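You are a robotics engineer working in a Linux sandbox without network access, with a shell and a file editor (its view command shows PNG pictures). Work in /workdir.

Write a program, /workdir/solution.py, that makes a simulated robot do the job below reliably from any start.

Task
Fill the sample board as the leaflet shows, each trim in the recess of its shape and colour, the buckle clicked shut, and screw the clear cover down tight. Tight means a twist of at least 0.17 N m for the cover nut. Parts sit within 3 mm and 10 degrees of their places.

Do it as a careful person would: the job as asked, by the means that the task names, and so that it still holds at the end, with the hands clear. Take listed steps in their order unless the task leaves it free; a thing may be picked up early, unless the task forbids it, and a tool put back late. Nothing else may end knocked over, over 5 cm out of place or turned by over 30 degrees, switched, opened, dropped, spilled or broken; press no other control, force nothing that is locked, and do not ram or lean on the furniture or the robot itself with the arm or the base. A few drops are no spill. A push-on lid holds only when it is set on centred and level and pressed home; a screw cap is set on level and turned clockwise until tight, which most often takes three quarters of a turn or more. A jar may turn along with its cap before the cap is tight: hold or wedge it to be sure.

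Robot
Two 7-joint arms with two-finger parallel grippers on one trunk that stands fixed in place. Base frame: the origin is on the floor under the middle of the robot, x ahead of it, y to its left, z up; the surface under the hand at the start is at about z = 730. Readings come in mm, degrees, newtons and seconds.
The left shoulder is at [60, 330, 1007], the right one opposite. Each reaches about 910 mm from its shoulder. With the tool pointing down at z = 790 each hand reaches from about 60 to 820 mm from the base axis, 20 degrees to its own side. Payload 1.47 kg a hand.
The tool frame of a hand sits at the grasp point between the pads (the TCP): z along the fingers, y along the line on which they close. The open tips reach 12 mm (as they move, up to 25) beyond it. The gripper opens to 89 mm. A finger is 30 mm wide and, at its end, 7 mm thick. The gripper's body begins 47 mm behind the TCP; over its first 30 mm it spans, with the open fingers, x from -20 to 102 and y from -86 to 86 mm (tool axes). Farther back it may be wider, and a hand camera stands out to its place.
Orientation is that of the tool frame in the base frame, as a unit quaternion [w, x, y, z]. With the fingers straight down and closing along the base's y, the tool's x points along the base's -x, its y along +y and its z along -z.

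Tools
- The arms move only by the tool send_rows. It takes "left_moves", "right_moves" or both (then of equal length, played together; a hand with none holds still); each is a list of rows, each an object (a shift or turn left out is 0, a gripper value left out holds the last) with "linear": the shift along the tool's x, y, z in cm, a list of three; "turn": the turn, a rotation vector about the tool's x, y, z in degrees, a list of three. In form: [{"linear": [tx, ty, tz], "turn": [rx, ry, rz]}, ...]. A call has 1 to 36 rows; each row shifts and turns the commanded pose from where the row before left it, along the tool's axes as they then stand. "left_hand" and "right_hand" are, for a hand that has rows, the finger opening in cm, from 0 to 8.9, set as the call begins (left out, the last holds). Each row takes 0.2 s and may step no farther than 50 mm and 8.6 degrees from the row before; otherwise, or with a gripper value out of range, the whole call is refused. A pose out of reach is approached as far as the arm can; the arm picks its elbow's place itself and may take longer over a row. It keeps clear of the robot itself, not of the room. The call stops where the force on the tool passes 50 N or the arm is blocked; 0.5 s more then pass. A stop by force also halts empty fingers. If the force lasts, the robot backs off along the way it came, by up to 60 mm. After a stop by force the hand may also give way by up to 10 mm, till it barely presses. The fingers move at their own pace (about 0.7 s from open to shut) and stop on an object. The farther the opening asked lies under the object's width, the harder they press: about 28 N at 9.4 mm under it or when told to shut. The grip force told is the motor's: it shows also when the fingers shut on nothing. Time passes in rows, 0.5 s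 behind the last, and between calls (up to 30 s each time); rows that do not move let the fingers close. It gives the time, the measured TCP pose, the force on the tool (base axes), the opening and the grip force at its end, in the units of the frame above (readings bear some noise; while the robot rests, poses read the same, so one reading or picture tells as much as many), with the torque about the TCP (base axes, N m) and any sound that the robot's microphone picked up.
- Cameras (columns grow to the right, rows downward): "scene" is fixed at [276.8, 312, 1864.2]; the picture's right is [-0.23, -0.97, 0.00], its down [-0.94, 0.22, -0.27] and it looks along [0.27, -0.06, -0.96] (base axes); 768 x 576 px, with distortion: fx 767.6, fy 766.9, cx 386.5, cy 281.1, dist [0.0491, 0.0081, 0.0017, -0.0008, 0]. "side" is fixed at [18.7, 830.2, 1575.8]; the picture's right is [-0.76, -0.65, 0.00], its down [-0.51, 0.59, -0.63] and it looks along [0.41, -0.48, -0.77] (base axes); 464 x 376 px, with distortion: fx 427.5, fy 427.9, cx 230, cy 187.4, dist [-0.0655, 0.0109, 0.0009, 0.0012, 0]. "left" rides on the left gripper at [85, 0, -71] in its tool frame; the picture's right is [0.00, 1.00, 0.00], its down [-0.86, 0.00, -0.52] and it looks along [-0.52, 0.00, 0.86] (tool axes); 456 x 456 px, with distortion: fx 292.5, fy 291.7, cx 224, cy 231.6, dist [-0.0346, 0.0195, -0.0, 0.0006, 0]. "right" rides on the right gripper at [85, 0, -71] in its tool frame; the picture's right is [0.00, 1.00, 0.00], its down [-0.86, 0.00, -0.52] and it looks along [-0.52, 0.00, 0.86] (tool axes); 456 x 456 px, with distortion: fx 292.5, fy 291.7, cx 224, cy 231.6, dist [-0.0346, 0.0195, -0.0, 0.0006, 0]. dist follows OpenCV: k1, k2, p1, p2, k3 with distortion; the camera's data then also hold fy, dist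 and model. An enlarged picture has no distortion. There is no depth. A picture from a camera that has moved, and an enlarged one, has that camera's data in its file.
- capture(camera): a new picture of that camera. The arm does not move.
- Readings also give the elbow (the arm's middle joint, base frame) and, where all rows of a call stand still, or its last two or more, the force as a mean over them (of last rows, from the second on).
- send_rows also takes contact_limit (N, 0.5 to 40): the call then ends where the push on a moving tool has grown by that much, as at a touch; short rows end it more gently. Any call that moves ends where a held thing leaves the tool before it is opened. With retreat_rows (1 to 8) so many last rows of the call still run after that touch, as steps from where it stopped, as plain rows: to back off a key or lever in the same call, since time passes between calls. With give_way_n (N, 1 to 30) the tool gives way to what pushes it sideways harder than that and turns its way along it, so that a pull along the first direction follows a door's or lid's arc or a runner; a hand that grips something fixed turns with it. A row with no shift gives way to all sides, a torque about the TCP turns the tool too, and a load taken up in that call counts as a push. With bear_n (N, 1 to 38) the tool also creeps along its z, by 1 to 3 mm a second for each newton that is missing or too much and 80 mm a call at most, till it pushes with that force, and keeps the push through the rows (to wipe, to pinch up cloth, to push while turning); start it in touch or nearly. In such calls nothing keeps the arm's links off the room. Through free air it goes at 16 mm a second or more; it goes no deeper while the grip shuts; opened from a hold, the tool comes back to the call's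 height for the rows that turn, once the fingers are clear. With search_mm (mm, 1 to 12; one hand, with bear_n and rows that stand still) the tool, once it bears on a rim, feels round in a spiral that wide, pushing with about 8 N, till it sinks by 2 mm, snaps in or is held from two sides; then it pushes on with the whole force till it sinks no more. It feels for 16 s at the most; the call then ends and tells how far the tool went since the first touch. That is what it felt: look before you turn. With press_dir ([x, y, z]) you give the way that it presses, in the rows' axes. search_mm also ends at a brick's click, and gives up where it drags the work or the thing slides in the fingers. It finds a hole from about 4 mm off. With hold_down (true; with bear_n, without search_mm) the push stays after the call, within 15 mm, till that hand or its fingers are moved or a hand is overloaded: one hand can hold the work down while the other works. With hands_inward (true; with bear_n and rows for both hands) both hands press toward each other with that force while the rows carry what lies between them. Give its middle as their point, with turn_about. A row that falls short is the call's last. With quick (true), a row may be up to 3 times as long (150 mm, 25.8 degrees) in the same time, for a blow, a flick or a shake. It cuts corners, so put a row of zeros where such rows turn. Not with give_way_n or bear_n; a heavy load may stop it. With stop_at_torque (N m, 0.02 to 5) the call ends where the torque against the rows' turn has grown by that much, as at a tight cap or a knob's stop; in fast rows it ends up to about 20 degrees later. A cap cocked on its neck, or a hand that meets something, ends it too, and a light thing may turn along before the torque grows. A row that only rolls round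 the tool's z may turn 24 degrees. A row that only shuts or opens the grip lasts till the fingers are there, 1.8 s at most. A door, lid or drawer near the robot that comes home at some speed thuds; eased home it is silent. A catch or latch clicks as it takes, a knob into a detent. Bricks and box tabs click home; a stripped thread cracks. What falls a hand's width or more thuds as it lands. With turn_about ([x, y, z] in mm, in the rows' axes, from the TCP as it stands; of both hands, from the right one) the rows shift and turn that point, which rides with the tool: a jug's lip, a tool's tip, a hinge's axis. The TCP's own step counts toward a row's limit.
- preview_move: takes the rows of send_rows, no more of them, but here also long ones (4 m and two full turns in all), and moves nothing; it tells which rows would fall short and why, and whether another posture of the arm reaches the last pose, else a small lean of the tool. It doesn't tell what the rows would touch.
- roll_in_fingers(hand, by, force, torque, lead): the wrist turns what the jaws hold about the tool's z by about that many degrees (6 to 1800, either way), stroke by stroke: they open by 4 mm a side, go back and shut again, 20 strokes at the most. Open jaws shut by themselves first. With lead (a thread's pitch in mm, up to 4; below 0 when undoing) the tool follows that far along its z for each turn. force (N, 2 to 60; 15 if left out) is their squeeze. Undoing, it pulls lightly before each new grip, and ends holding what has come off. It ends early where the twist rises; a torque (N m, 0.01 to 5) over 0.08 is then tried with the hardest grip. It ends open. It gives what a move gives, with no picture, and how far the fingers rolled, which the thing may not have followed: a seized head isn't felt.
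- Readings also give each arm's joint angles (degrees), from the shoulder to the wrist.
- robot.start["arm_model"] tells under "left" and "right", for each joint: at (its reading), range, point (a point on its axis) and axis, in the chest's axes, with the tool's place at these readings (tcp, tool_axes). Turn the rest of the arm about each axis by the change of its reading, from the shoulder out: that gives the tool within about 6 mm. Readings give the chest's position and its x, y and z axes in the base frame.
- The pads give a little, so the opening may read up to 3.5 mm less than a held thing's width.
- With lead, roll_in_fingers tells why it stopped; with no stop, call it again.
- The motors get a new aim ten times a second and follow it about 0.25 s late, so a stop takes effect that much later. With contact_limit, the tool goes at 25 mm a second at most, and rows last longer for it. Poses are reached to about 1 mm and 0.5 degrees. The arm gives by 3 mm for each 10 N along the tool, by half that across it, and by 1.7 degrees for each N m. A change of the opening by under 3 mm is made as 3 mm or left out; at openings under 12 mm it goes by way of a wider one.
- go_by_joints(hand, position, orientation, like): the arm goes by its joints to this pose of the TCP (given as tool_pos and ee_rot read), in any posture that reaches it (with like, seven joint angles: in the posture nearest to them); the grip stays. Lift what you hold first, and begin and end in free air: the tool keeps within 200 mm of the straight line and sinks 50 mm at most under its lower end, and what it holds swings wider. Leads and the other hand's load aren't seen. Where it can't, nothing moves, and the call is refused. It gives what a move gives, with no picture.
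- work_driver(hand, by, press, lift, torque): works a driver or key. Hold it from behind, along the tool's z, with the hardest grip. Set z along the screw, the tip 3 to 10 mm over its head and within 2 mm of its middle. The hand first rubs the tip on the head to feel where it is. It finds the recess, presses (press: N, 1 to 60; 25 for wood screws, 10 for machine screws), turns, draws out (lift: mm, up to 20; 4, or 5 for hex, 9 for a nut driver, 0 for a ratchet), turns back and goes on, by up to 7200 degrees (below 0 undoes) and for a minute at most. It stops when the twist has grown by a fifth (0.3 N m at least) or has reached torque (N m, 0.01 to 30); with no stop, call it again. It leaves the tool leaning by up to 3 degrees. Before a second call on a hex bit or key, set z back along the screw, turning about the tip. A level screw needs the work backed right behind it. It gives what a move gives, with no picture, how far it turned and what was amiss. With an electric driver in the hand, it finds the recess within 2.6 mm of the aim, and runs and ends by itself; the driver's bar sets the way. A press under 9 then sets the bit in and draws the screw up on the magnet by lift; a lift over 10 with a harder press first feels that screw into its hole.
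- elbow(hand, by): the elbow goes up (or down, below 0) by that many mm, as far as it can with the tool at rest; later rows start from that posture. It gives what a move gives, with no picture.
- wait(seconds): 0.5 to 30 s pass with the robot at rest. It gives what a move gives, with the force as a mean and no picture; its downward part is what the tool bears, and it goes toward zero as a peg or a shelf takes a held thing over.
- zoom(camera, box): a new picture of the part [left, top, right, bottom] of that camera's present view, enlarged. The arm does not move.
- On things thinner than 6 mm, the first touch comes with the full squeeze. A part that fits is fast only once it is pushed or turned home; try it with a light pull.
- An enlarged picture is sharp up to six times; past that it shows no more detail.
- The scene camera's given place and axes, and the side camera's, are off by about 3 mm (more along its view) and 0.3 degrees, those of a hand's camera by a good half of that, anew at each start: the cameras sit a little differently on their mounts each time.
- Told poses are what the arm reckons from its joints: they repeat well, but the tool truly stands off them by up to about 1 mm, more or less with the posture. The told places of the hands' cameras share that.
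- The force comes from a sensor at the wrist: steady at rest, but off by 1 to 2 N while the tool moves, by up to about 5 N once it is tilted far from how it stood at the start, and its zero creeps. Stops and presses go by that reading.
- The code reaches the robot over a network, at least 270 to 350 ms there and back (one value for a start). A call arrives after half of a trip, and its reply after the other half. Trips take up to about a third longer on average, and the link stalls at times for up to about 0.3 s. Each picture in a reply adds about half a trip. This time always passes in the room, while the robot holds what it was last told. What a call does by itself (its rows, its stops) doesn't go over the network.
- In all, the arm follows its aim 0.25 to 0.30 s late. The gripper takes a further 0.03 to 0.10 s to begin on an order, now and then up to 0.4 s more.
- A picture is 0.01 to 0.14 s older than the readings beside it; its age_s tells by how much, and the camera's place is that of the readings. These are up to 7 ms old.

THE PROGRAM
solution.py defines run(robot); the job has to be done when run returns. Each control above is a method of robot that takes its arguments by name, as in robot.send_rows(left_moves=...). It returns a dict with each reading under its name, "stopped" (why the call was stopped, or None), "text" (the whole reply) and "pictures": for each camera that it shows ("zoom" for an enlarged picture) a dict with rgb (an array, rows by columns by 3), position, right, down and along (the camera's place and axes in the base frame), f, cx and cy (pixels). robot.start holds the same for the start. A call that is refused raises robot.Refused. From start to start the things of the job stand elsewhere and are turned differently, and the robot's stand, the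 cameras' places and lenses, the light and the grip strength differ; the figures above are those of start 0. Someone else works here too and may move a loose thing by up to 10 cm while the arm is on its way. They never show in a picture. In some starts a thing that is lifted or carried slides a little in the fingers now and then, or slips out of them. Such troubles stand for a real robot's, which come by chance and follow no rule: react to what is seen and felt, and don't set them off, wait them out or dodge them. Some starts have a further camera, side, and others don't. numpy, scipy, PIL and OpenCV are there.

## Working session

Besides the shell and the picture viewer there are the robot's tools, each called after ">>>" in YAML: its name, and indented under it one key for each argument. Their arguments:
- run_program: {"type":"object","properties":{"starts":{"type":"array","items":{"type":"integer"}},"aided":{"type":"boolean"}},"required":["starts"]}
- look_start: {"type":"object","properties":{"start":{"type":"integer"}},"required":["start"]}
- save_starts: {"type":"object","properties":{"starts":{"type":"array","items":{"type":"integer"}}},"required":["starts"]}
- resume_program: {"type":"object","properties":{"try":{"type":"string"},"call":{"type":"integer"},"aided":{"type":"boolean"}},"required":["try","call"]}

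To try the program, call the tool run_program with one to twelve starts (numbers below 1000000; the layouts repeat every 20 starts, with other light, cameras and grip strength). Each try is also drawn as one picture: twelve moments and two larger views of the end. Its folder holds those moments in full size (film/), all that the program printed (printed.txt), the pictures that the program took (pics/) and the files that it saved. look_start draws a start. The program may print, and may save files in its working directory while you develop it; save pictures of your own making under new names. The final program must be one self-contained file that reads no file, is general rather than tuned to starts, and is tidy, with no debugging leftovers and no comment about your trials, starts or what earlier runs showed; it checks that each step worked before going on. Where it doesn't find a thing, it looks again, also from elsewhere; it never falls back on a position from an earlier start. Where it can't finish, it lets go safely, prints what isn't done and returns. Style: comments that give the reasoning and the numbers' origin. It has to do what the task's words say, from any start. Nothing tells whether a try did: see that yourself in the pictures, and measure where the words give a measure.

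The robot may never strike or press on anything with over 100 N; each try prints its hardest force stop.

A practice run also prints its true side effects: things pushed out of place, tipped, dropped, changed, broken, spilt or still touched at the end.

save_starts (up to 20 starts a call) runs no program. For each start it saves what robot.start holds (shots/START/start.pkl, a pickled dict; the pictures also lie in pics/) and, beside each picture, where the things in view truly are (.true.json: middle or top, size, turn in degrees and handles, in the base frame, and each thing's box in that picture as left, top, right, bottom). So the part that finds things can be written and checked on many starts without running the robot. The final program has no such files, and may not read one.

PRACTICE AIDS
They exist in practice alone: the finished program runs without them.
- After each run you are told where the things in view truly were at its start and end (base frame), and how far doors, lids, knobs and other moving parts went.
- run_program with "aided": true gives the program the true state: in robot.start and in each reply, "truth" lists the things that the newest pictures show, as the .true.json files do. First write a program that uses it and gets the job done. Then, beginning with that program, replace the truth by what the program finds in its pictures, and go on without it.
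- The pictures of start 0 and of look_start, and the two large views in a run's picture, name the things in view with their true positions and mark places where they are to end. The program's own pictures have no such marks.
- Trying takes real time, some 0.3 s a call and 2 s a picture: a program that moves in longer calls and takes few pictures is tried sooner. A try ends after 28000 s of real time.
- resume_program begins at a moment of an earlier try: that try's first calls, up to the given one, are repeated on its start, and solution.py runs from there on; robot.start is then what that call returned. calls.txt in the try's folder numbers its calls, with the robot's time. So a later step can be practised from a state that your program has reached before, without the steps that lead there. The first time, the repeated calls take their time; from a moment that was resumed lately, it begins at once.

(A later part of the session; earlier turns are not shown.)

```bash
cd /workdir && ls -la . src dev runs && cat src/a_geometry.py
```

```text
.:
total 68
drwxr-xr-x  8 agent agent  4096 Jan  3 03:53 .
drwxr-xr-x 22 root  root   4096 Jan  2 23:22 ..
drwxr-xr-x  2 agent agent  4096 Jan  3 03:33 dev
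drwxr-xr-x  2 agent agent  4096 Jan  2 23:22 pics
drwxr-xr-x 18 agent agent  4096 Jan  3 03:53 runs
drwxr-xr-x 42 agent agent  4096 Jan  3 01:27 shots
-rw-r--r--  1 agent agent 34964 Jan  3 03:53 solution.py
drwxr-xr-x  2 agent agent  4096 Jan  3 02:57 src
drwxr-xr-x  3 agent agent  4096 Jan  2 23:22 start0

dev:
total 50676
drwxr-xr-x 2 agent agent     4096 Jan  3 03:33 .
drwxr-xr-x 8 agent agent     4096 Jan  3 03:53 ..
-rw-r--r-- 1 agent agent      472 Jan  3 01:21 ba.npy
-rw-r--r-- 1 agent agent     2378 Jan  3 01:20 ba.py
-rwxr-xr-x 1 agent agent      174 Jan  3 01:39 build.sh
-rw-r--r-- 1 agent agent     2228 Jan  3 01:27 col.py
-rw-r--r-- 1 agent agent     2045 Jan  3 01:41 core.py
-rw-r--r-- 1 agent agent     3863 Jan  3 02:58 dims.py
-rw-r--r-- 1 agent agent      843 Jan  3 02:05 dims2.py
-rw-r--r-- 1 agent agent      981 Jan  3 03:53 e1.py
-rw-r--r-- 1 agent agent     2624 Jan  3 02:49 e_buckle.py
-rw-r--r-- 1 agent agent     3059 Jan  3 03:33 e_cover.py
-rw-r--r-- 1 agent agent      560 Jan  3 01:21 ext.py
-rw-r--r-- 1 agent agent      352 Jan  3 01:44 fing.npy
-rw-r--r-- 1 agent agent     2446 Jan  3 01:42 fing.py
-rw-r--r-- 1 agent agent     1145 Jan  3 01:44 fing2.py
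-rw-r--r-- 1 agent agent     1479 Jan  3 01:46 fing3.py
-rw-r--r-- 1 agent agent     2275 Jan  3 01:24 geo.py
-rw-r--r-- 1 agent agent     4209 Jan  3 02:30 h0.py
-rw-r--r-- 1 agent agent    29774 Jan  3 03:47 joined.py
-rw-r--r-- 1 agent agent     1105 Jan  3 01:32 k.py
-rw-r--r-- 1 agent agent     4958 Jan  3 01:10 lib0.py
-rw-r--r-- 1 agent agent  2401402 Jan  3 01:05 m0.png
-rw-r--r-- 1 agent agent  2481707 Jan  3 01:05 m1.png
-rw-r--r-- 1 agent agent  2299204 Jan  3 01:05 m2.png
-rw-r--r-- 1 agent agent  2350700 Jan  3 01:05 m3.png
-rw-r--r-- 1 agent agent  2458442 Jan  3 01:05 m4.png
-rw-r--r-- 1 agent agent      776 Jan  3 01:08 mont.py
-rw-r--r-- 1 agent agent 37125128 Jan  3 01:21 orthos.npy
-rw-r--r-- 1 agent agent     1154 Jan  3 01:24 parts.py
-rw-r--r-- 1 agent agent     2010 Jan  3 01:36 rec.py
-rw-r--r-- 1 agent agent      292 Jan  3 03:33 see.py
-rw-r--r-- 1 agent agent      977 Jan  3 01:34 t1.py
-rw-r--r-- 1 agent agent      681 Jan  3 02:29 t2.py
-rw-r--r-- 1 agent agent     2966 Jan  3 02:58 t3.py
-rw-r--r-- 1 agent agent      815 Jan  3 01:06 tr.py
-rw-r--r-- 1 agent agent   766371 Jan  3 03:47 v.png
-rw-r--r-- 1 agent agent  1828523 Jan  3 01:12 v1.png

runs:
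total 72
drwxr-xr-x 18 agent agent 4096 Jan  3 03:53 .
drwxr-xr-x  8 agent agent 4096 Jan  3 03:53 ..
drwxr-xr-x  4 agent agent 4096 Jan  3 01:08 002_start0
drwxr-xr-x  4 agent agent 4096 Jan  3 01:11 003_start0
drwxr-xr-x  4 agent agent 4096 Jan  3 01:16 004_start0
drwxr-xr-x  4 agent agent 4096 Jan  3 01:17 005_start0
drwxr-xr-x  4 agent agent 4096 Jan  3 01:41 007_start0
drwxr-xr-x  4 agent agent 4096 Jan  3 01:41 007_start2
drwxr-xr-x  4 agent agent 4096 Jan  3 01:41 007_start8
drwxr-xr-x  4 agent agent 4096 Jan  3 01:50 008_start0
drwxr-xr-x  4 agent agent 4096 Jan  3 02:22 009_start0
drwxr-xr-x  4 agent agent 4096 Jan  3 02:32 010_start0
drwxr-xr-x  4 agent agent 4096 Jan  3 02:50 011_start0
drwxr-xr-x  4 agent agent 4096 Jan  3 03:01 012_start0
drwxr-xr-x  4 agent agent 4096 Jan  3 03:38 013_start0
drwxr-xr-x  4 agent agent 4096 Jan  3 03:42 014_start0
drwxr-xr-x  4 agent agent 4096 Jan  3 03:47 015_start0
drwxr-xr-x  3 agent agent 4096 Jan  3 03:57 016_start0

src:
total 40
drwxr-xr-x 2 agent agent  4096 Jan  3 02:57 .
drwxr-xr-x 8 agent agent  4096 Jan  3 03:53 ..
-rw-r--r-- 1 agent agent 10908 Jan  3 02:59 a_geometry.py
-rw-r--r-- 1 agent agent  8182 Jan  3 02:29 b_vision.py
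-rw-r--r-- 1 agent agent 10684 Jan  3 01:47 d_arm.py
"""Fill the sample board, click the buckle shut and screw the cover down.

The scene camera tells roughly where things lie.  Every grasp and every fit is
then measured with the camera of the hand that does it, by laying a model of
the part over the edges in an enlarged picture.

Lengths are in mm and angles in degrees.  A pose is a 4 x 4 matrix in the base
frame's axes, with z counted from the table top.  Sizes of things were measured
in rectified close-ups unless a comment names another source.
"""
import itertools
from collections import namedtuple
from functools import cached_property

import cv2
import numpy as np
from numpy.linalg import inv, norm
from scipy.optimize import least_squares
from scipy.spatial.transform import Rotation


class Setback(Exception):
    """A step did not work; it may be tried again."""


# ---------------------------------------------------------------- geometry

def shift(x=0.0, y=0.0, z=0.0):
    pose = np.eye(4)
    pose[:3, 3] = x, y, z
    return pose


def turn(x=0.0, y=0.0, z=0.0):
    """The pose turned by a rotation vector."""
    pose = np.eye(4)
    pose[:3, :3] = cv2.Rodrigues(np.radians([float(x), float(y), float(z)]))[0]
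    return pose


def level(x, y, z, yaw):
    return shift(x, y, z) @ turn(z=yaw)


def apply(pose, points):
    return np.asarray(points, float) @ pose[:3, :3].T + pose[:3, 3]


def rotation_of(pose):
    return Rotation.from_matrix(pose[:3, :3]).as_rotvec(degrees=True)


def between(first, last, share):
    way, swing = last[:3, 3] - first[:3, 3], rotation_of(inv(first) @ last)
    return shift(*way * share) @ first @ turn(*swing * share)


def bearing(vector):
    return np.degrees(np.arctan2(vector[1], vector[0]))


def yaw_of(pose):
    """Read off the y axis, which stays level when a hand leans or a part lies."""
    return bearing(pose[:3, 1]) - 90


def tilt_of(pose):
    return np.degrees(np.arccos(np.clip(pose[2, 2], -1, 1)))


def wrap(angle, period=360):
    return (angle + period / 2) % period - period / 2


def apart(first, second):
    """The distance between two poses, seen from above."""
    return norm(first[:2, 3] - second[:2, 3])


def arc(radius, first=0, last=360, centre=(0, 0), step=10):
    angles = np.radians(np.linspace(first, last, int(abs(last - first) / step) + 1))
    return np.c_[np.cos(angles), np.sin(angles)] * radius + centre


def rounded(left, right, low, high, low_radius=0.0, high_radius=None):
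    """A rectangle with round corners."""
    a, b = low_radius, low_radius if high_radius is None else high_radius
    return np.vstack([arc(b, 0, 90, (right - b, high - b)), arc(b, 90, 180, (left + b, high - b)),
                      arc(a, 180, 270, (left + a, low + a)), arc(a, 270, 360, (right - a, low + a))])


def at_height(loop, z):
    return np.c_[np.asarray(loop, float), np.full(len(loop), float(z))]


def prism(loop, low, high):
    return np.vstack([at_height(loop, low), at_height(loop, high)])


def box(xs, ys, zs):
    return np.array(list(itertools.product(xs, ys, zs)), float)


def lathe(*profile, centre=(0, 0)):
    """A round solid from (radius, height) pairs."""
    return np.vstack([at_height(arc(radius, centre=centre), z) for radius, z in profile])


def hull_order(points):
    return cv2.convexHull(np.ascontiguousarray(points[:, :2], np.float32), returnPoints=False)[:, 0]


def hull(points):
    return points[hull_order(points), :2]


def grown(loop, margin):
    """The convex hull of a loop, wider by a margin all round."""
    return hull((hull(loop)[:, None] + arc(margin, step=15)).reshape(-1, 2))


def depth_inside(polygon, points):
    """How far points lie inside a convex polygon as hull() gives it; negative outside."""
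    sides = np.roll(polygon, -1, 0) - polygon
    long_enough = norm(sides, axis=1) > 1e-3
    sides, corners = sides[long_enough], polygon[long_enough]
    inward = np.c_[-sides[:, 1], sides[:, 0]] / norm(sides, axis=1)[:, None]
    return (points[..., :2] @ inward.T - (corners * inward).sum(1)).min(-1)


# ---------------------------------------------------------------- the things

class Shape:
    """A thing's form, standing on z = 0 and turned as it goes on the board.

    solids  corner points of the convex pieces that it is made of
    marks   closed lines on upward faces that show as edges
    widths  what the jaws span across its y and its x; one figure if it is round
    free    how much of its foot the finger tips leave free
    rests   the turns about its y axis in which it can come to rest
    """

    def __init__(self, solids, marks=(), widths=(), free=0.0, rests=(0,)):
        self.solids, self.marks, self.widths = list(solids), list(marks), widths
        self.free, self.rests = free, rests
        self.round = len(widths) == 1
        self.points = np.vstack(self.solids)
        self.height = self.points[:, 2].max()
        self.middle = np.array([0, 0, self.height / 2])
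        self.radius = norm(self.points - self.middle, axis=1).max()

    def resting(self, x, y, floor, yaw, rest=0):
        """Its pose when it rests on a floor with its middle over x, y."""
        pose = turn(z=yaw) @ turn(y=rest) @ shift(*-self.middle)
        return shift(x, y, floor - apply(pose, self.points)[:, 2].min()) @ pose


def rope_lock():
    """A superelliptic body with two cord holes, and a thinner plunger that stands out."""
    circle = arc(1, step=6)
    oval = np.sign(circle) * abs(circle) ** (2 / 2.7)
    body, rim = oval * (21.05, 14.5) + (0, 4.3), oval * (20.7, 14.15) + (0, 4.3)
    tab, tab_rim = rounded(-18, 18, -18.5, 0, 9, 0), rounded(-17.7, 17.7, -18.2, 0, 8.7, 0)
    solids = [np.vstack([prism(body, 0.35, 10.75), prism(rim, 0, 11.1)]),
              np.vstack([prism(tab, 2.7, 8.5), prism(tab_rim, 2.4, 8.8)])]
    holes = [at_height(arc(3.95, centre=(u, 0.6)), 10.8) for u in (-9.65, 9.65)]
    return Shape(solids, holes + [at_height((body + rim) / 2, 11)], (37.3, 42.1), free=4.5)


def strap_ring(strap):
    """A half circle on 10 mm of straight side, with a wall of 4.5 mm."""
    u, v = strap / 2 + 4.5, strap / 4 + 7.25
    hole = rounded(4.5 - u, u - 4.5, 4.5 - v, v - 4.5, 0.3, u - 4.5)
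    outline = rounded(-u, u, -v, v, 2.5, u)
    return Shape([prism(outline, 0, 6)], [at_height(hole, 6), at_height(outline, 6)],
                 (2 * v, 2 * u), free=2.0)


def ladder_buckle(strap):
    """A plate 8 mm wider than its strap, with two slots by its square end."""
    u, v = strap / 2 + 4, 0.275 * strap + 11
    slots = [at_height(rounded(4 - u, u - 4, low - v, high - v, 1.5), 8)
             for low, high in ((4.4, 8.6), (12.6, 17.3))]
    outline = rounded(-u, u, -v, v, 3, 9)
    return Shape([prism(outline, 0, 8)], slots + [at_height(outline, 8)], (2 * v, 2 * u), free=3.2)


def mirrored(half):
    half = np.array(half, float)
    return np.vstack([half, half[::-1] * (1, -1)])


def buckle_socket():
    """Tail, waist and mouth; the mouth opens toward +x."""
    tail, mouth = [(-19.85, 11), (-10, 16), (-5.9, 16)], [(7.3, 16), (19.85, 16)]
    notch = arc(7.4, -150, -30, (0.6, 19.45))
    pieces = [tail + [notch[3]], [(-8, 12.15), (8, 12.15)], [notch[-4]] + mouth]
    marks = [at_height(mirrored(np.vstack([tail, notch, mouth])), 13.5),
             at_height(rounded(-16.05, -12.45, -10.1, 10.1, 0.8), 13.3)]
    return Shape([prism(mirrored(piece), 0.35, 13.5) for piece in pieces], marks,
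                 (32.0, 39.7), free=5.0)


def buckle_plug():
    """A slotted head with three prongs toward -x."""
    prong = np.array([(5, 9.5), (-12.3, 9.5), (-22.8, 7.7), (-22.8, 9.5), (-18.1, 12.8), (5, 12.8)])
    pieces = [prong[[0, 1, 4, 5]], prong[[1, 2, 3, 4]] + [(1, 0), (0, 0), (0, 0), (0.3, 0)]]
    solids = [prism(piece * (1, side), 0.5, 6.8) for piece in pieces for side in (1, -1)]
    solids += [prism(rounded(-18, 7, -2.5, 2.5, 2), 0.5, 6.8),
               prism(rounded(4, 22.8, -15.9, 15.9, 3), 0, 7.2)]
    slots = [at_height(rounded(u, u + 3.7, -12.5, 12.5, 1), 7.2) for u in (8.5, 15)]
    return Shape(solids, slots, (31.8, 45.6), free=1.5)


LOCK, SOCKET, PLUG = rope_lock(), buckle_socket(), buckle_plug()
RINGS = {strap: strap_ring(strap) for strap in (38, 25, 20)}
LADDERS = {strap: ladder_buckle(strap) for strap in (38, 25, 20)}
TOGGLE = Shape([lathe((6.55, 0), (7.5, 1.5), (7.5, 17), (6.75, 18)), lathe((5.2, 17), (5.2, 22)),
                lathe((6.8, 21.85), (6.8, 24.55), (5.1, 26))],
               widths=(15.0,), free=9.0, rests=(0, 90, 180))
NUT = Shape([lathe((6.8, 0), (6.8, 5)), lathe((10.75, 3.8), (10.75, 12.8))], [lathe((3.4, 12.8))],
            widths=(21.5,), free=4.0, rests=(0, 90, 180))

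# The board's own frame has its origin on the table under its middle, x along its
# rows (to the right as one reads it) and y toward the row of rope locks.
BOARD_HALF, BOARD_TOP, RECESS_DEPTH = np.array([148.0, 107.0]), 15.0, 3.0
POST_TOP, STUD_TOP, COVER_THICK = 41.0, 54.0, 3.0
STUDS = np.array([(137.0, 96.0), (-137.0, -96.0)])
POSTS = np.vstack([STUDS, STUDS * (1, -1)])
POST = lathe((6, BOARD_TOP), (6, POST_TOP - 0.5), (5.5, POST_TOP))
STUD = Shape([POST, lathe((3, POST_TOP - 3), (3, STUD_TOP - 1), (2, STUD_TOP))])
BOARD = Shape([prism(rounded(-148, 148, -107, 107), 0, BOARD_TOP)]
              + [POST + (*post, 0) for post in POSTS] + [STUD.solids[1] + (*stud, 0) for stud in STUDS],
              [at_height(rounded(-148, 148, -107, 107), BOARD_TOP)])
# The clear cover shows by its dark frame, the rings round its holes and its knob.
KNOB = Shape([lathe((12, 10), (12, 22.7), (9.7, 25))], widths=(24.0,), free=7.0)
COVER = Shape([prism(rounded(-148, 148, -107, 107, 5), 0, COVER_THICK)],
              [at_height(rounded(-144, 144, -103, 103), COVER_THICK)]
              + [lathe((radius, COVER_THICK), centre=stud) for radius in (3.9, 5.9) for stud in STUDS])

Trim = namedtuple("Trim", "name shape colour seat")     # seat: its pose in the board's frame


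def trims():
    """What goes into the recesses, in the leaflet's order."""
    floor = BOARD_TOP - RECESS_DEPTH
    for colour, x in (("blue", 100), ("green", 50), ("yellow", 0), ("red", -50), ("white", -100)):
        yield Trim(f"{colour} rope lock", LOCK, colour, shift(x, 73.45, floor))
    for strap, x in ((38, 111), (25, 62), (20, 22)):
        yield Trim(f"{strap} mm strap ring", RINGS[strap], "black", shift(x, 12, floor))
    for strap, x in ((38, -33), (25, -80), (20, -118)):
        yield Trim(f"{strap} mm ladder buckle", LADDERS[strap], "black", shift(x, 12, floor))
    yield Trim("buckle socket", SOCKET, "black", shift(42, -58, floor))
    for colour, x in (("pink", -28), ("purple", -66), ("orange", -104)):
        yield Trim(f"{colour} toggle", TOGGLE, colour, shift(x, -58, floor))


# A recess has its trim's outline with this much play all round.
RIMS = [at_height(grown(apply(trim.seat, trim.shape.points), 0.6 if trim.shape.round else 0.85),
                  BOARD_TOP) for trim in trims()]
```

```bash
cd /workdir && cat src/b_vision.py
```

```text
# ---------------------------------------------------------------- pictures

class View:
    """An undistorted picture and the pose of its camera (x right, y down, z ahead)."""

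    def __init__(self, rgb, pose, focal, centre):
        self.rgb, self.pose, self.focal, self.centre = rgb, pose, focal, np.array(centre, float)
        self.size = np.array(rgb.shape[1::-1])
        self.blind = np.zeros(rgb.shape[:2], bool)      # where the robot hides the room

    def project(self, points):
        seen = (np.asarray(points, float) - self.pose[:3, 3]) @ self.pose[:3, :3]
        return self.centre + self.focal * seen[..., :2] / np.maximum(seen[..., 2:], 5.0)

    def on_plane(self, pixels, z):
        """Where the rays through some pixels meet a level plane."""
        flat = (np.asarray(pixels, float) - self.centre) / self.focal
        rays = flat @ self.pose[:3, :2].T + self.pose[:3, 2]
        return self.pose[:3, 3] + rays * (z - self.pose[2, 3]) / np.minimum(rays[..., 2:], -1e-3)

    def pixel_size(self, points):
        return (np.asarray(points, float) - self.pose[:3, 3]) @ self.pose[:3, 2] / self.focal

    def shows(self, points):
        pixels = np.rint(self.project(points)).astype(int)
        within = ((pixels >= 2) & (pixels < self.size - 2)).all(-1)
        pixels = np.clip(pixels, 0, self.size - 1)
        return within & ~self.blind[pixels[..., 1], pixels[..., 0]]

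    def mask(self, solids):
        """The pixels that convex solids cover."""
        mask = np.zeros(self.rgb.shape[:2], np.uint8)
        for solid in solids:
            fill(mask, self.project(solid))
        return mask > 0

    @cached_property
    def smooth(self):
        return cv2.GaussianBlur(self.rgb.astype(np.float32), (0, 0), 0.9)


def fill(image, pixels, value=1):
    corners = np.rint(np.clip(hull(pixels), -2e4, 2e4) * 16).astype(np.int32)
    cv2.fillConvexPoly(image, corners, value, shift=4)


def sample(image, pixels, how=cv2.INTER_LINEAR, border=cv2.BORDER_REPLICATE):
    return cv2.remap(image, pixels.astype(np.float32), None, how, borderMode=border)


def disc(radius):
    return cv2.getStructuringElement(cv2.MORPH_ELLIPSE, (2 * int(round(radius)) + 1,) * 2)


def vertex(before, peak, after):
    """Where a parabola through three samples peaks, from the middle one."""
    return np.clip((before - after) / np.minimum(2 * (before - 2 * peak + after), -1e-9), -1, 1)


def along_loop(loop, pixels, step):
    """Evenly spread points of a closed line, and its normals there in the picture."""
    sides = np.roll(pixels, -1, 0) - pixels
    lengths = norm(sides, axis=1) + 1e-9
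    ends = np.cumsum(lengths)
    stations = np.arange(step / 2, ends[-1], step)
    side = np.searchsorted(ends, stations)
    share = (1 - (ends[side] - stations) / lengths[side])[:, None]
    points = loop[side] * (1 - share) + np.roll(loop, -1, 0)[side] * share
    return points, (sides[:, ::-1] * (1, -1) / lengths[:, None])[side]


def visible_edges(view, shape, pose, spacing=None):
    """Points of a shape's outline and marks as a camera sees them, with their normals."""
    step = (spacing or min(shape.radius / 20, 2.5)) / max(view.pixel_size(pose[:3, 3]), 0.02)
    outlines = []
    for solid in shape.solids:
        pixels = view.project(apply(pose, solid))
        order = hull_order(pixels)
        outlines.append((solid[order], pixels[order]))
    found = []
    for loop, pixels in outlines:
        points, normals = along_loop(loop, pixels, step)
        beyond = view.project(apply(pose, points)) + normals
        outer = np.ones(len(points), bool)
        for _, other in outlines:
            outer &= depth_inside(other, beyond) < 0
        found.append((points[outer], normals[outer]))
    if tilt_of(pose) < 45:
        found += [along_loop(mark, view.project(apply(pose, mark)), step) for mark in shape.marks]
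    return tuple(np.vstack(column) for column in zip(*found))


def recess_edges(view, _, board):
    """The bounds of the recesses' floors: the rim on the camera's side, the wall's foot opposite."""
    eye, found = apply(inv(board), view.pose[:3, 3]), []
    for rim in RIMS:
        points, outward = along_loop(rim, rim[:, :2], 1.5)
        points[((eye - points)[:, :2] * outward).sum(1) < 0, 2] -= RECESS_DEPTH
        ahead = points + at_height(outward[:, ::-1] * (-0.1, 0.1), 0)
        sides = view.project(apply(board, ahead)) - view.project(apply(board, points))
        found.append((points, sides[:, ::-1] * (1, -1) / (norm(sides, axis=1)[:, None] + 1e-9)))
    return tuple(np.vstack(column) for column in zip(*found))


def nearest_edges(view, pixels, normals, reach):
    """How far along each normal the likeliest edge lies (pixels), and how plain it is (0 to 1)."""
    half = int(np.ceil(1.6 * reach)) + 2
    offsets = np.arange(-half, half + 0.1, 0.5)
    lines = pixels[:, None] + offsets[:, None] * normals[:, None]
    sideways = (normals[:, ::-1] * (1, -1))[:, None]
    colours = sum(sample(view.smooth, lines + k * sideways) for k in (-1.5, 0, 1.5)) / 3
    slope = norm(colours[:, 2:] - colours[:, :-2], axis=2)
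    # Contrast is taken against the brightness, so that edges in shadow count as well.
    # Grain stays under 0.02; from 0.12 on an edge is plain and only nearness decides.
    contrast = (slope / (norm(colours[:, 1:-1], axis=2) + 25))[:, 1:-1]
    peak = (slope[:, 1:-1] >= slope[:, :-2]) & (slope[:, 1:-1] > slope[:, 2:]) & (contrast > 0.02)
    merit = peak * np.minimum(contrast, 0.12) * np.exp(-0.5 * (offsets[2:-2] / reach) ** 2)
    best, rows = merit.argmax(1), np.arange(len(pixels))
    fine = vertex(slope[rows, best], slope[rows, best + 1], slope[rows, best + 2])
    return offsets[best + 2] + fine / 2, np.minimum((peak * contrast)[rows, best] / 0.06, 1)


Fit = namedtuple("Fit", "pose support")     # support: the share of the edges that were found

# How far a fit may move a thing along and about x, y and z, as standard deviations.
ON_FLOOR = (10, 10, 0, 0, 0, 20)
ANY_WAY = (10, 10, 10, 15, 15, 20)


def refine(views, shape, pose, freedom=ON_FLOOR, reach=2.0, axes=np.eye(3), edges=visible_edges):
    """Move a shape until its edges lie on those in the pictures, looking ever nearer."""
    spread = np.maximum(np.r_[freedom[:3], np.radians(freedom[3:])], 1e-6)
    moved, support = np.zeros(6), 0.0
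    for near in np.geomspace(reach, 0.25, 7):
        slopes, misses, slack, plain = [], [], [], []
        middle = apply(pose, shape.middle)
        for view in views:
            points, normals = edges(view, shape, pose)
            points = apply(pose, points)
            shown = view.shows(points)
            if shown.sum() < 8:
                continue
            points, normals = points[shown], normals[shown]
            pixels, size = view.project(points), view.pixel_size(points)
            offsets, strengths = nearest_edges(view, pixels, normals, max(near / size.mean(), 1.2))
            outward = (normals * (pixels - view.centre)).sum(1) / view.focal
            across = np.c_[normals, -outward] @ view.pose[:3, :3].T
            slopes.append(np.c_[across @ axes, np.cross(points - middle, across) @ axes])
            misses.append(offsets * size)
            slack.append(np.maximum(0.25, 0.9 * size))
            plain.append(strengths)
        if not slopes:
            return Fit(pose, 0.0)
        slopes, misses, slack, plain = map(np.concatenate, (slopes, misses, slack, plain))
        step = np.zeros(6)
        for _ in range(4):
            # Neighbouring points err alike: all together count as 20 readings.
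            weights = 20 * plain / len(plain) / (slack / 2.5) ** 2
            weights = weights / (1 + ((misses - slopes @ step) / np.maximum(near / 2, slack / 2)) ** 2)
            step = np.linalg.solve((slopes.T * weights) @ slopes + np.diag(spread ** -2.0),
                                   (slopes.T * weights) @ misses - moved / spread ** 2)
        moved += step
        pose = (shift(*(middle + axes @ step[:3])) @ turn(*np.degrees(axes @ step[3:]))
                @ shift(*-middle) @ pose)
        support = np.mean(plain / (1 + ((misses - slopes @ step) / slack) ** 4))
    return Fit(pose, support)
```

```bash
cd /workdir && cat src/d_arm.py
```

```text
# ---------------------------------------------------------------- the arms

TABLE_Z = 730.0         # from the task's text
DOWN = turn(y=180)      # the tool with its fingers straight down
WIDE_OPEN = 88.7


def tip_reach(gap):
    """How far the finger tips stand beyond the TCP; they swing on an arc."""
    return np.interp(gap, (0, 15, 25, 35, 45, 55, 70, WIDE_OPEN),
                     (23.9, 25.0, 24.8, 24.3, 23.1, 21.6, 18.4, 12.2))


def finger_solids(gap, margin=0.0):
    """Plate, rib and links of both fingers in the tool's frame."""
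    tip, inner, outer = tip_reach(gap) + margin, gap / 2 - margin, gap / 2 + margin
    plate = box((-15.5 - margin, 15.5 + margin), (inner, outer + 7.6), (tip - 42, tip))
    rib = box((-8 - margin, 8 + margin), (inner, outer + 13), (tip - 42, tip - 8))
    links = np.vstack([box((-15, 15), (inner - 2, outer + 22), (tip - 40,)),
                       box((-15, 15), (max(inner - 25, 0), max(outer + 25, 62)), (-47,))])
    return [solid * (1, side, 1) for solid in (plate, rib, links) for side in (1, -1)]


def open_finger_tips():
    """The rubber pads and the plates behind them when the hand is wide open."""
    solids = []
    for half, end, faces in ((15.0, 10.8, (44.8, 47.3)), (15.55, 12.2, (47.0, 52.2))):
        solid = prism(rounded(-half, half, -25, end, 3.6), *faces)[:, [0, 2, 1]]
        solids += [solid, solid * (1, -1, 1)]
    return Shape(solids)


def tip_edges(view, shape, pose):
    points, normals = visible_edges(view, shape, pose, spacing=0.7)
    near_the_end = points[:, 2] > -3    # farther up, the rib and the links break the outline
    return points[near_the_end], normals[near_the_end]


def told_pose(picture):
    pose = shift(*(picture["position"] - np.array([0, 0, TABLE_Z])))
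    axes = np.column_stack([picture["right"], picture["down"], picture["along"]])
    pose[:3, :3] = Rotation.from_matrix(axes).as_matrix()
    return pose


class Camera:
    """Takes enlarged pictures only, since they come without distortion."""

    def __init__(self, robot, name):
        picture = robot.start["pictures"][name]
        self.robot, self.name = robot, name
        self.whole = View(picture["rgb"], told_pose(picture), picture["f"],
                          (picture["cx"], picture["cy"]))
        self.error = np.eye(4)      # its true pose in the frame of the told one

    def window(self, left, top, right, bottom):
        reply = self.robot.zoom(camera=self.name, box=[int(left), int(top), int(right), int(bottom)])
        picture = reply["pictures"]["zoom"]
        self.whole.pose = told_pose(picture)
        return View(picture["rgb"], self.whole.pose @ self.error, picture["f"],
                    (picture["cx"], picture["cy"]))

    def look(self, point=None, radius=None):
        """Everything in view, or a ball round a point."""
        size = self.whole.size
        if point is None:
            return self.window(0, 0, *size)
        share = np.clip(2 * radius / max(self.whole.pixel_size(point), 0.1) / size.min(), 1 / 6, 1)
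        half = np.floor(size * share / 2)
        middle = np.clip(np.rint(self.whole.project(point)), half, size - half)
        return self.window(*(middle - half), *(middle + half))


class Linkage:
    """An arm's joints, from the model that the robot gives."""

    def __init__(self, start, side):
        model, chest = start["arm_model"][side], np.subtract(start["chest position"], (0, 0, TABLE_Z))
        self.readings, self.range = np.array(model["at"]), np.array(model["range"])
        self.points = model["point"] + chest
        self.axes = model["axis"] / norm(model["axis"], axis=1, keepdims=True)
        self.tool = shift(*(model["tcp"] + chest))
        self.tool[:3, :3] = np.transpose(model["tool_axes"])
        self.shoulder = self.points[0, :2]

    def forward(self, joints):
        """The tool's pose, and a point on each joint's axis with that axis."""
        moved, points, axes = np.eye(4), [], []
        for point, axis, angle in zip(self.points, self.axes, joints - self.readings):
            points.append(apply(moved, point))
            axes.append(moved[:3, :3] @ axis)
            moved = moved @ shift(*point) @ turn(*axis * angle) @ shift(*-point)
        return moved @ self.tool, np.array(points), np.array(axes)

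    def polar(self, tool):
        """Bearing and distance from the shoulder, height, the wrist's roll and two leans."""
        away = tool[:2, 3] - self.shoulder
        local = turn(z=-bearing(away)) @ tool @ DOWN
        axis = np.cross((0, 0, 1), local[:3, 2])
        lean = axis / (norm(axis) + 1e-9) * tilt_of(local)
        roll = yaw_of(turn(*-lean) @ local) % 360
        return np.array([bearing(away), norm(away), tool[2, 3], roll, *lean[:2]])

    def from_polar(self, heading, distance, z, roll, lean_x=0.0, lean_y=0.0):
        return (level(*self.shoulder, z, heading) @ shift(distance) @ turn(lean_x, lean_y)
                @ turn(z=roll) @ DOWN)

    def posture(self, tool, spare=6.0):
        """Joint angles for a pose with the elbow up and no joint at its stop, or None."""
        heading, _, _, roll = self.polar(tool)[:4]
        sign = np.sign(self.axes[0, 2])
        low, high = self.range[:, 0] + spare, self.range[:, 1] - spare
        low[3], low[5] = 24, 8      # keep off the stretched elbow and the straight wrist
        joints = np.clip([sign * heading, 30, 0, 100, 0, 70, sign * (180 - roll)], low, high)
        for _ in range(15):
            reached, points, axes = self.forward(joints)
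            # A radian of error weighs as much as 300 mm.
            miss = np.r_[tool[:3, 3] - reached[:3, 3], 300 * np.radians(rotation_of(tool @ inv(reached)))]
            if norm(miss) < 0.5:
                return joints
            rates = np.c_[np.cross(axes, reached[:3, 3] - points), 300 * axes].T * (1, 1, 0, 1, 1, 1, 1)
            step = np.degrees(rates.T @ np.linalg.solve(rates @ rates.T + 100 * np.eye(6), miss))
            joints = np.clip(joints + step * min(1, 30 / abs(step).max()), low, high)
        return None


class Arm:
    """One arm with its hand and camera."""

    def __init__(self, robot, side):
        self.robot, self.side = robot, side
        self.linkage, self.camera = Linkage(robot.start, side), Camera(robot, side)
        self.read(robot.start)
        self.aim = self.pose        # the commanded pose, on which rows build
        self.mount = inv(self.pose) @ self.camera.whole.pose

    def read(self, reply):
        w, x, y, z = reply[self.side + "_ee_rot"]
        self.pose = shift(*np.subtract(reply[self.side + "_tool_pos"], (0, 0, TABLE_Z)))
        self.pose[:3, :3] = Rotation.from_quat([x, y, z, w]).as_matrix()
        self.gap = reply[self.side + "_finger_gap"]
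        self.force = np.array(reply[self.side + "_wrist_force"])
        self.moment = np.array(reply[self.side + "_moment"])
        self.joints = np.array(reply[self.side + "_joint angles"])
        self.text = reply["text"]
        return reply

    def look(self, point=None, radius=None):
        self.camera.whole.pose = self.pose @ self.mount @ self.camera.error
        view = self.camera.look(point, radius)
        self.pose = self.camera.whole.pose @ inv(self.mount)
        body = box((-38, 38), (-55, 55), (-60, -45))
        view.blind = view.mask(apply(self.pose, solid) for solid in finger_solids(self.gap, 0.8) + [body])
        return view

    def calibrate(self):
        """Find how the camera sits on its mount from how it sees the open fingers."""
        self.camera.error = np.eye(4)
        views = [self.look(apply(self.pose, (0, y, 3)), 27) for y in (45, -45)]
        for view in views:
            view.pose, view.blind = self.mount, np.zeros_like(view.blind)
        tips, axes = open_finger_tips(), self.mount[:3, :3]
        # The told place is off by up to 4 mm across the view and twice that along it.
        guesses = itertools.product((-2.5, 0, 2.5), (-2.5, 0, 2.5), (-4, 0, 4))
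        fit = max((refine(views, tips, shift(*axes @ guess), (5, 5, 5, 0, 0, 0), 1.5, axes, tip_edges)
                   for guess in guesses), key=lambda fit: fit.support)
        fit = refine(views, tips, fit.pose, (5, 5, 5, 0, 0, 0.3), 0.5, axes, tip_edges)
        self.camera.error = inv(fit.pose @ self.mount) @ self.mount
        return fit.support

    def send(self, poses, gap=None, **options):
        """One call of rows through these poses.  True unless it was stopped."""
        steps = [inv(last) @ pose for last, pose in zip([self.aim] + poses, poses)]
        options[self.side + "_moves"] = [{"linear": (step[:3, 3] / 10).tolist(),
                                          "turn": rotation_of(step).tolist()} for step in steps]
        if gap is not None:
            options[self.side + "_hand"] = float(np.clip(gap / 10, 0, 8.9))
        stopped = self.read(self.robot.send_rows(**options))["stopped"]
        if stopped or "bear_n" in options:
            self.aim = self.pose
        else:
            # Reckoning drifts over long ways while the arm dithers by 0.3 mm round its
            # aim, so the reading is trusted the more, the farther the hand has gone.
            trust = min(0.2 + norm(poses[-1][:3, 3] - self.aim[:3, 3]) / 300, 0.7)
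            self.aim = between(poses[-1], self.pose, trust)
        return not stopped

    def move(self, *goals, pace=40.0, **options):
        """Straight through some poses, by pace mm and 8 degrees a row at most."""
        poses, last = [], self.aim
        for goal in goals:
            change = inv(last) @ goal
            count = int(max(norm(change[:3, 3]) / pace, norm(rotation_of(change)) / 8)) + 1
            poses += [between(last, goal, k / count) for k in range(1, count + 1)]
            last = goal
        return all(self.send(poses[k:k + 36], **options) for k in range(0, len(poses), 36))

    def grip(self, gap):
        self.send([self.aim], gap)

    def unfold(self, goal):
        """Go by joints, into the posture that all plans reckon with."""
        x, y, z, w = Rotation.from_matrix(goal[:3, :3]).as_quat().tolist()
        self.read(self.robot.go_by_joints(
            hand=self.side, position=(goal[:3, 3] + (0, 0, TABLE_Z)).tolist(),
            orientation=[w, x, y, z], like=self.linkage.posture(goal).tolist()))
        self.aim = goal

    def route(self, first, last):
        """Poses on an arc round the shoulder, on which the wrist does not pass its stop."""
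        ends = self.linkage.polar(first), self.linkage.polar(last)
        count = int((abs(ends[1] - ends[0]) / (6, 70, 70, 14, 14, 14)).max()) + 2
        return [self.linkage.from_polar(*place) for place in np.linspace(*ends, count)]
```

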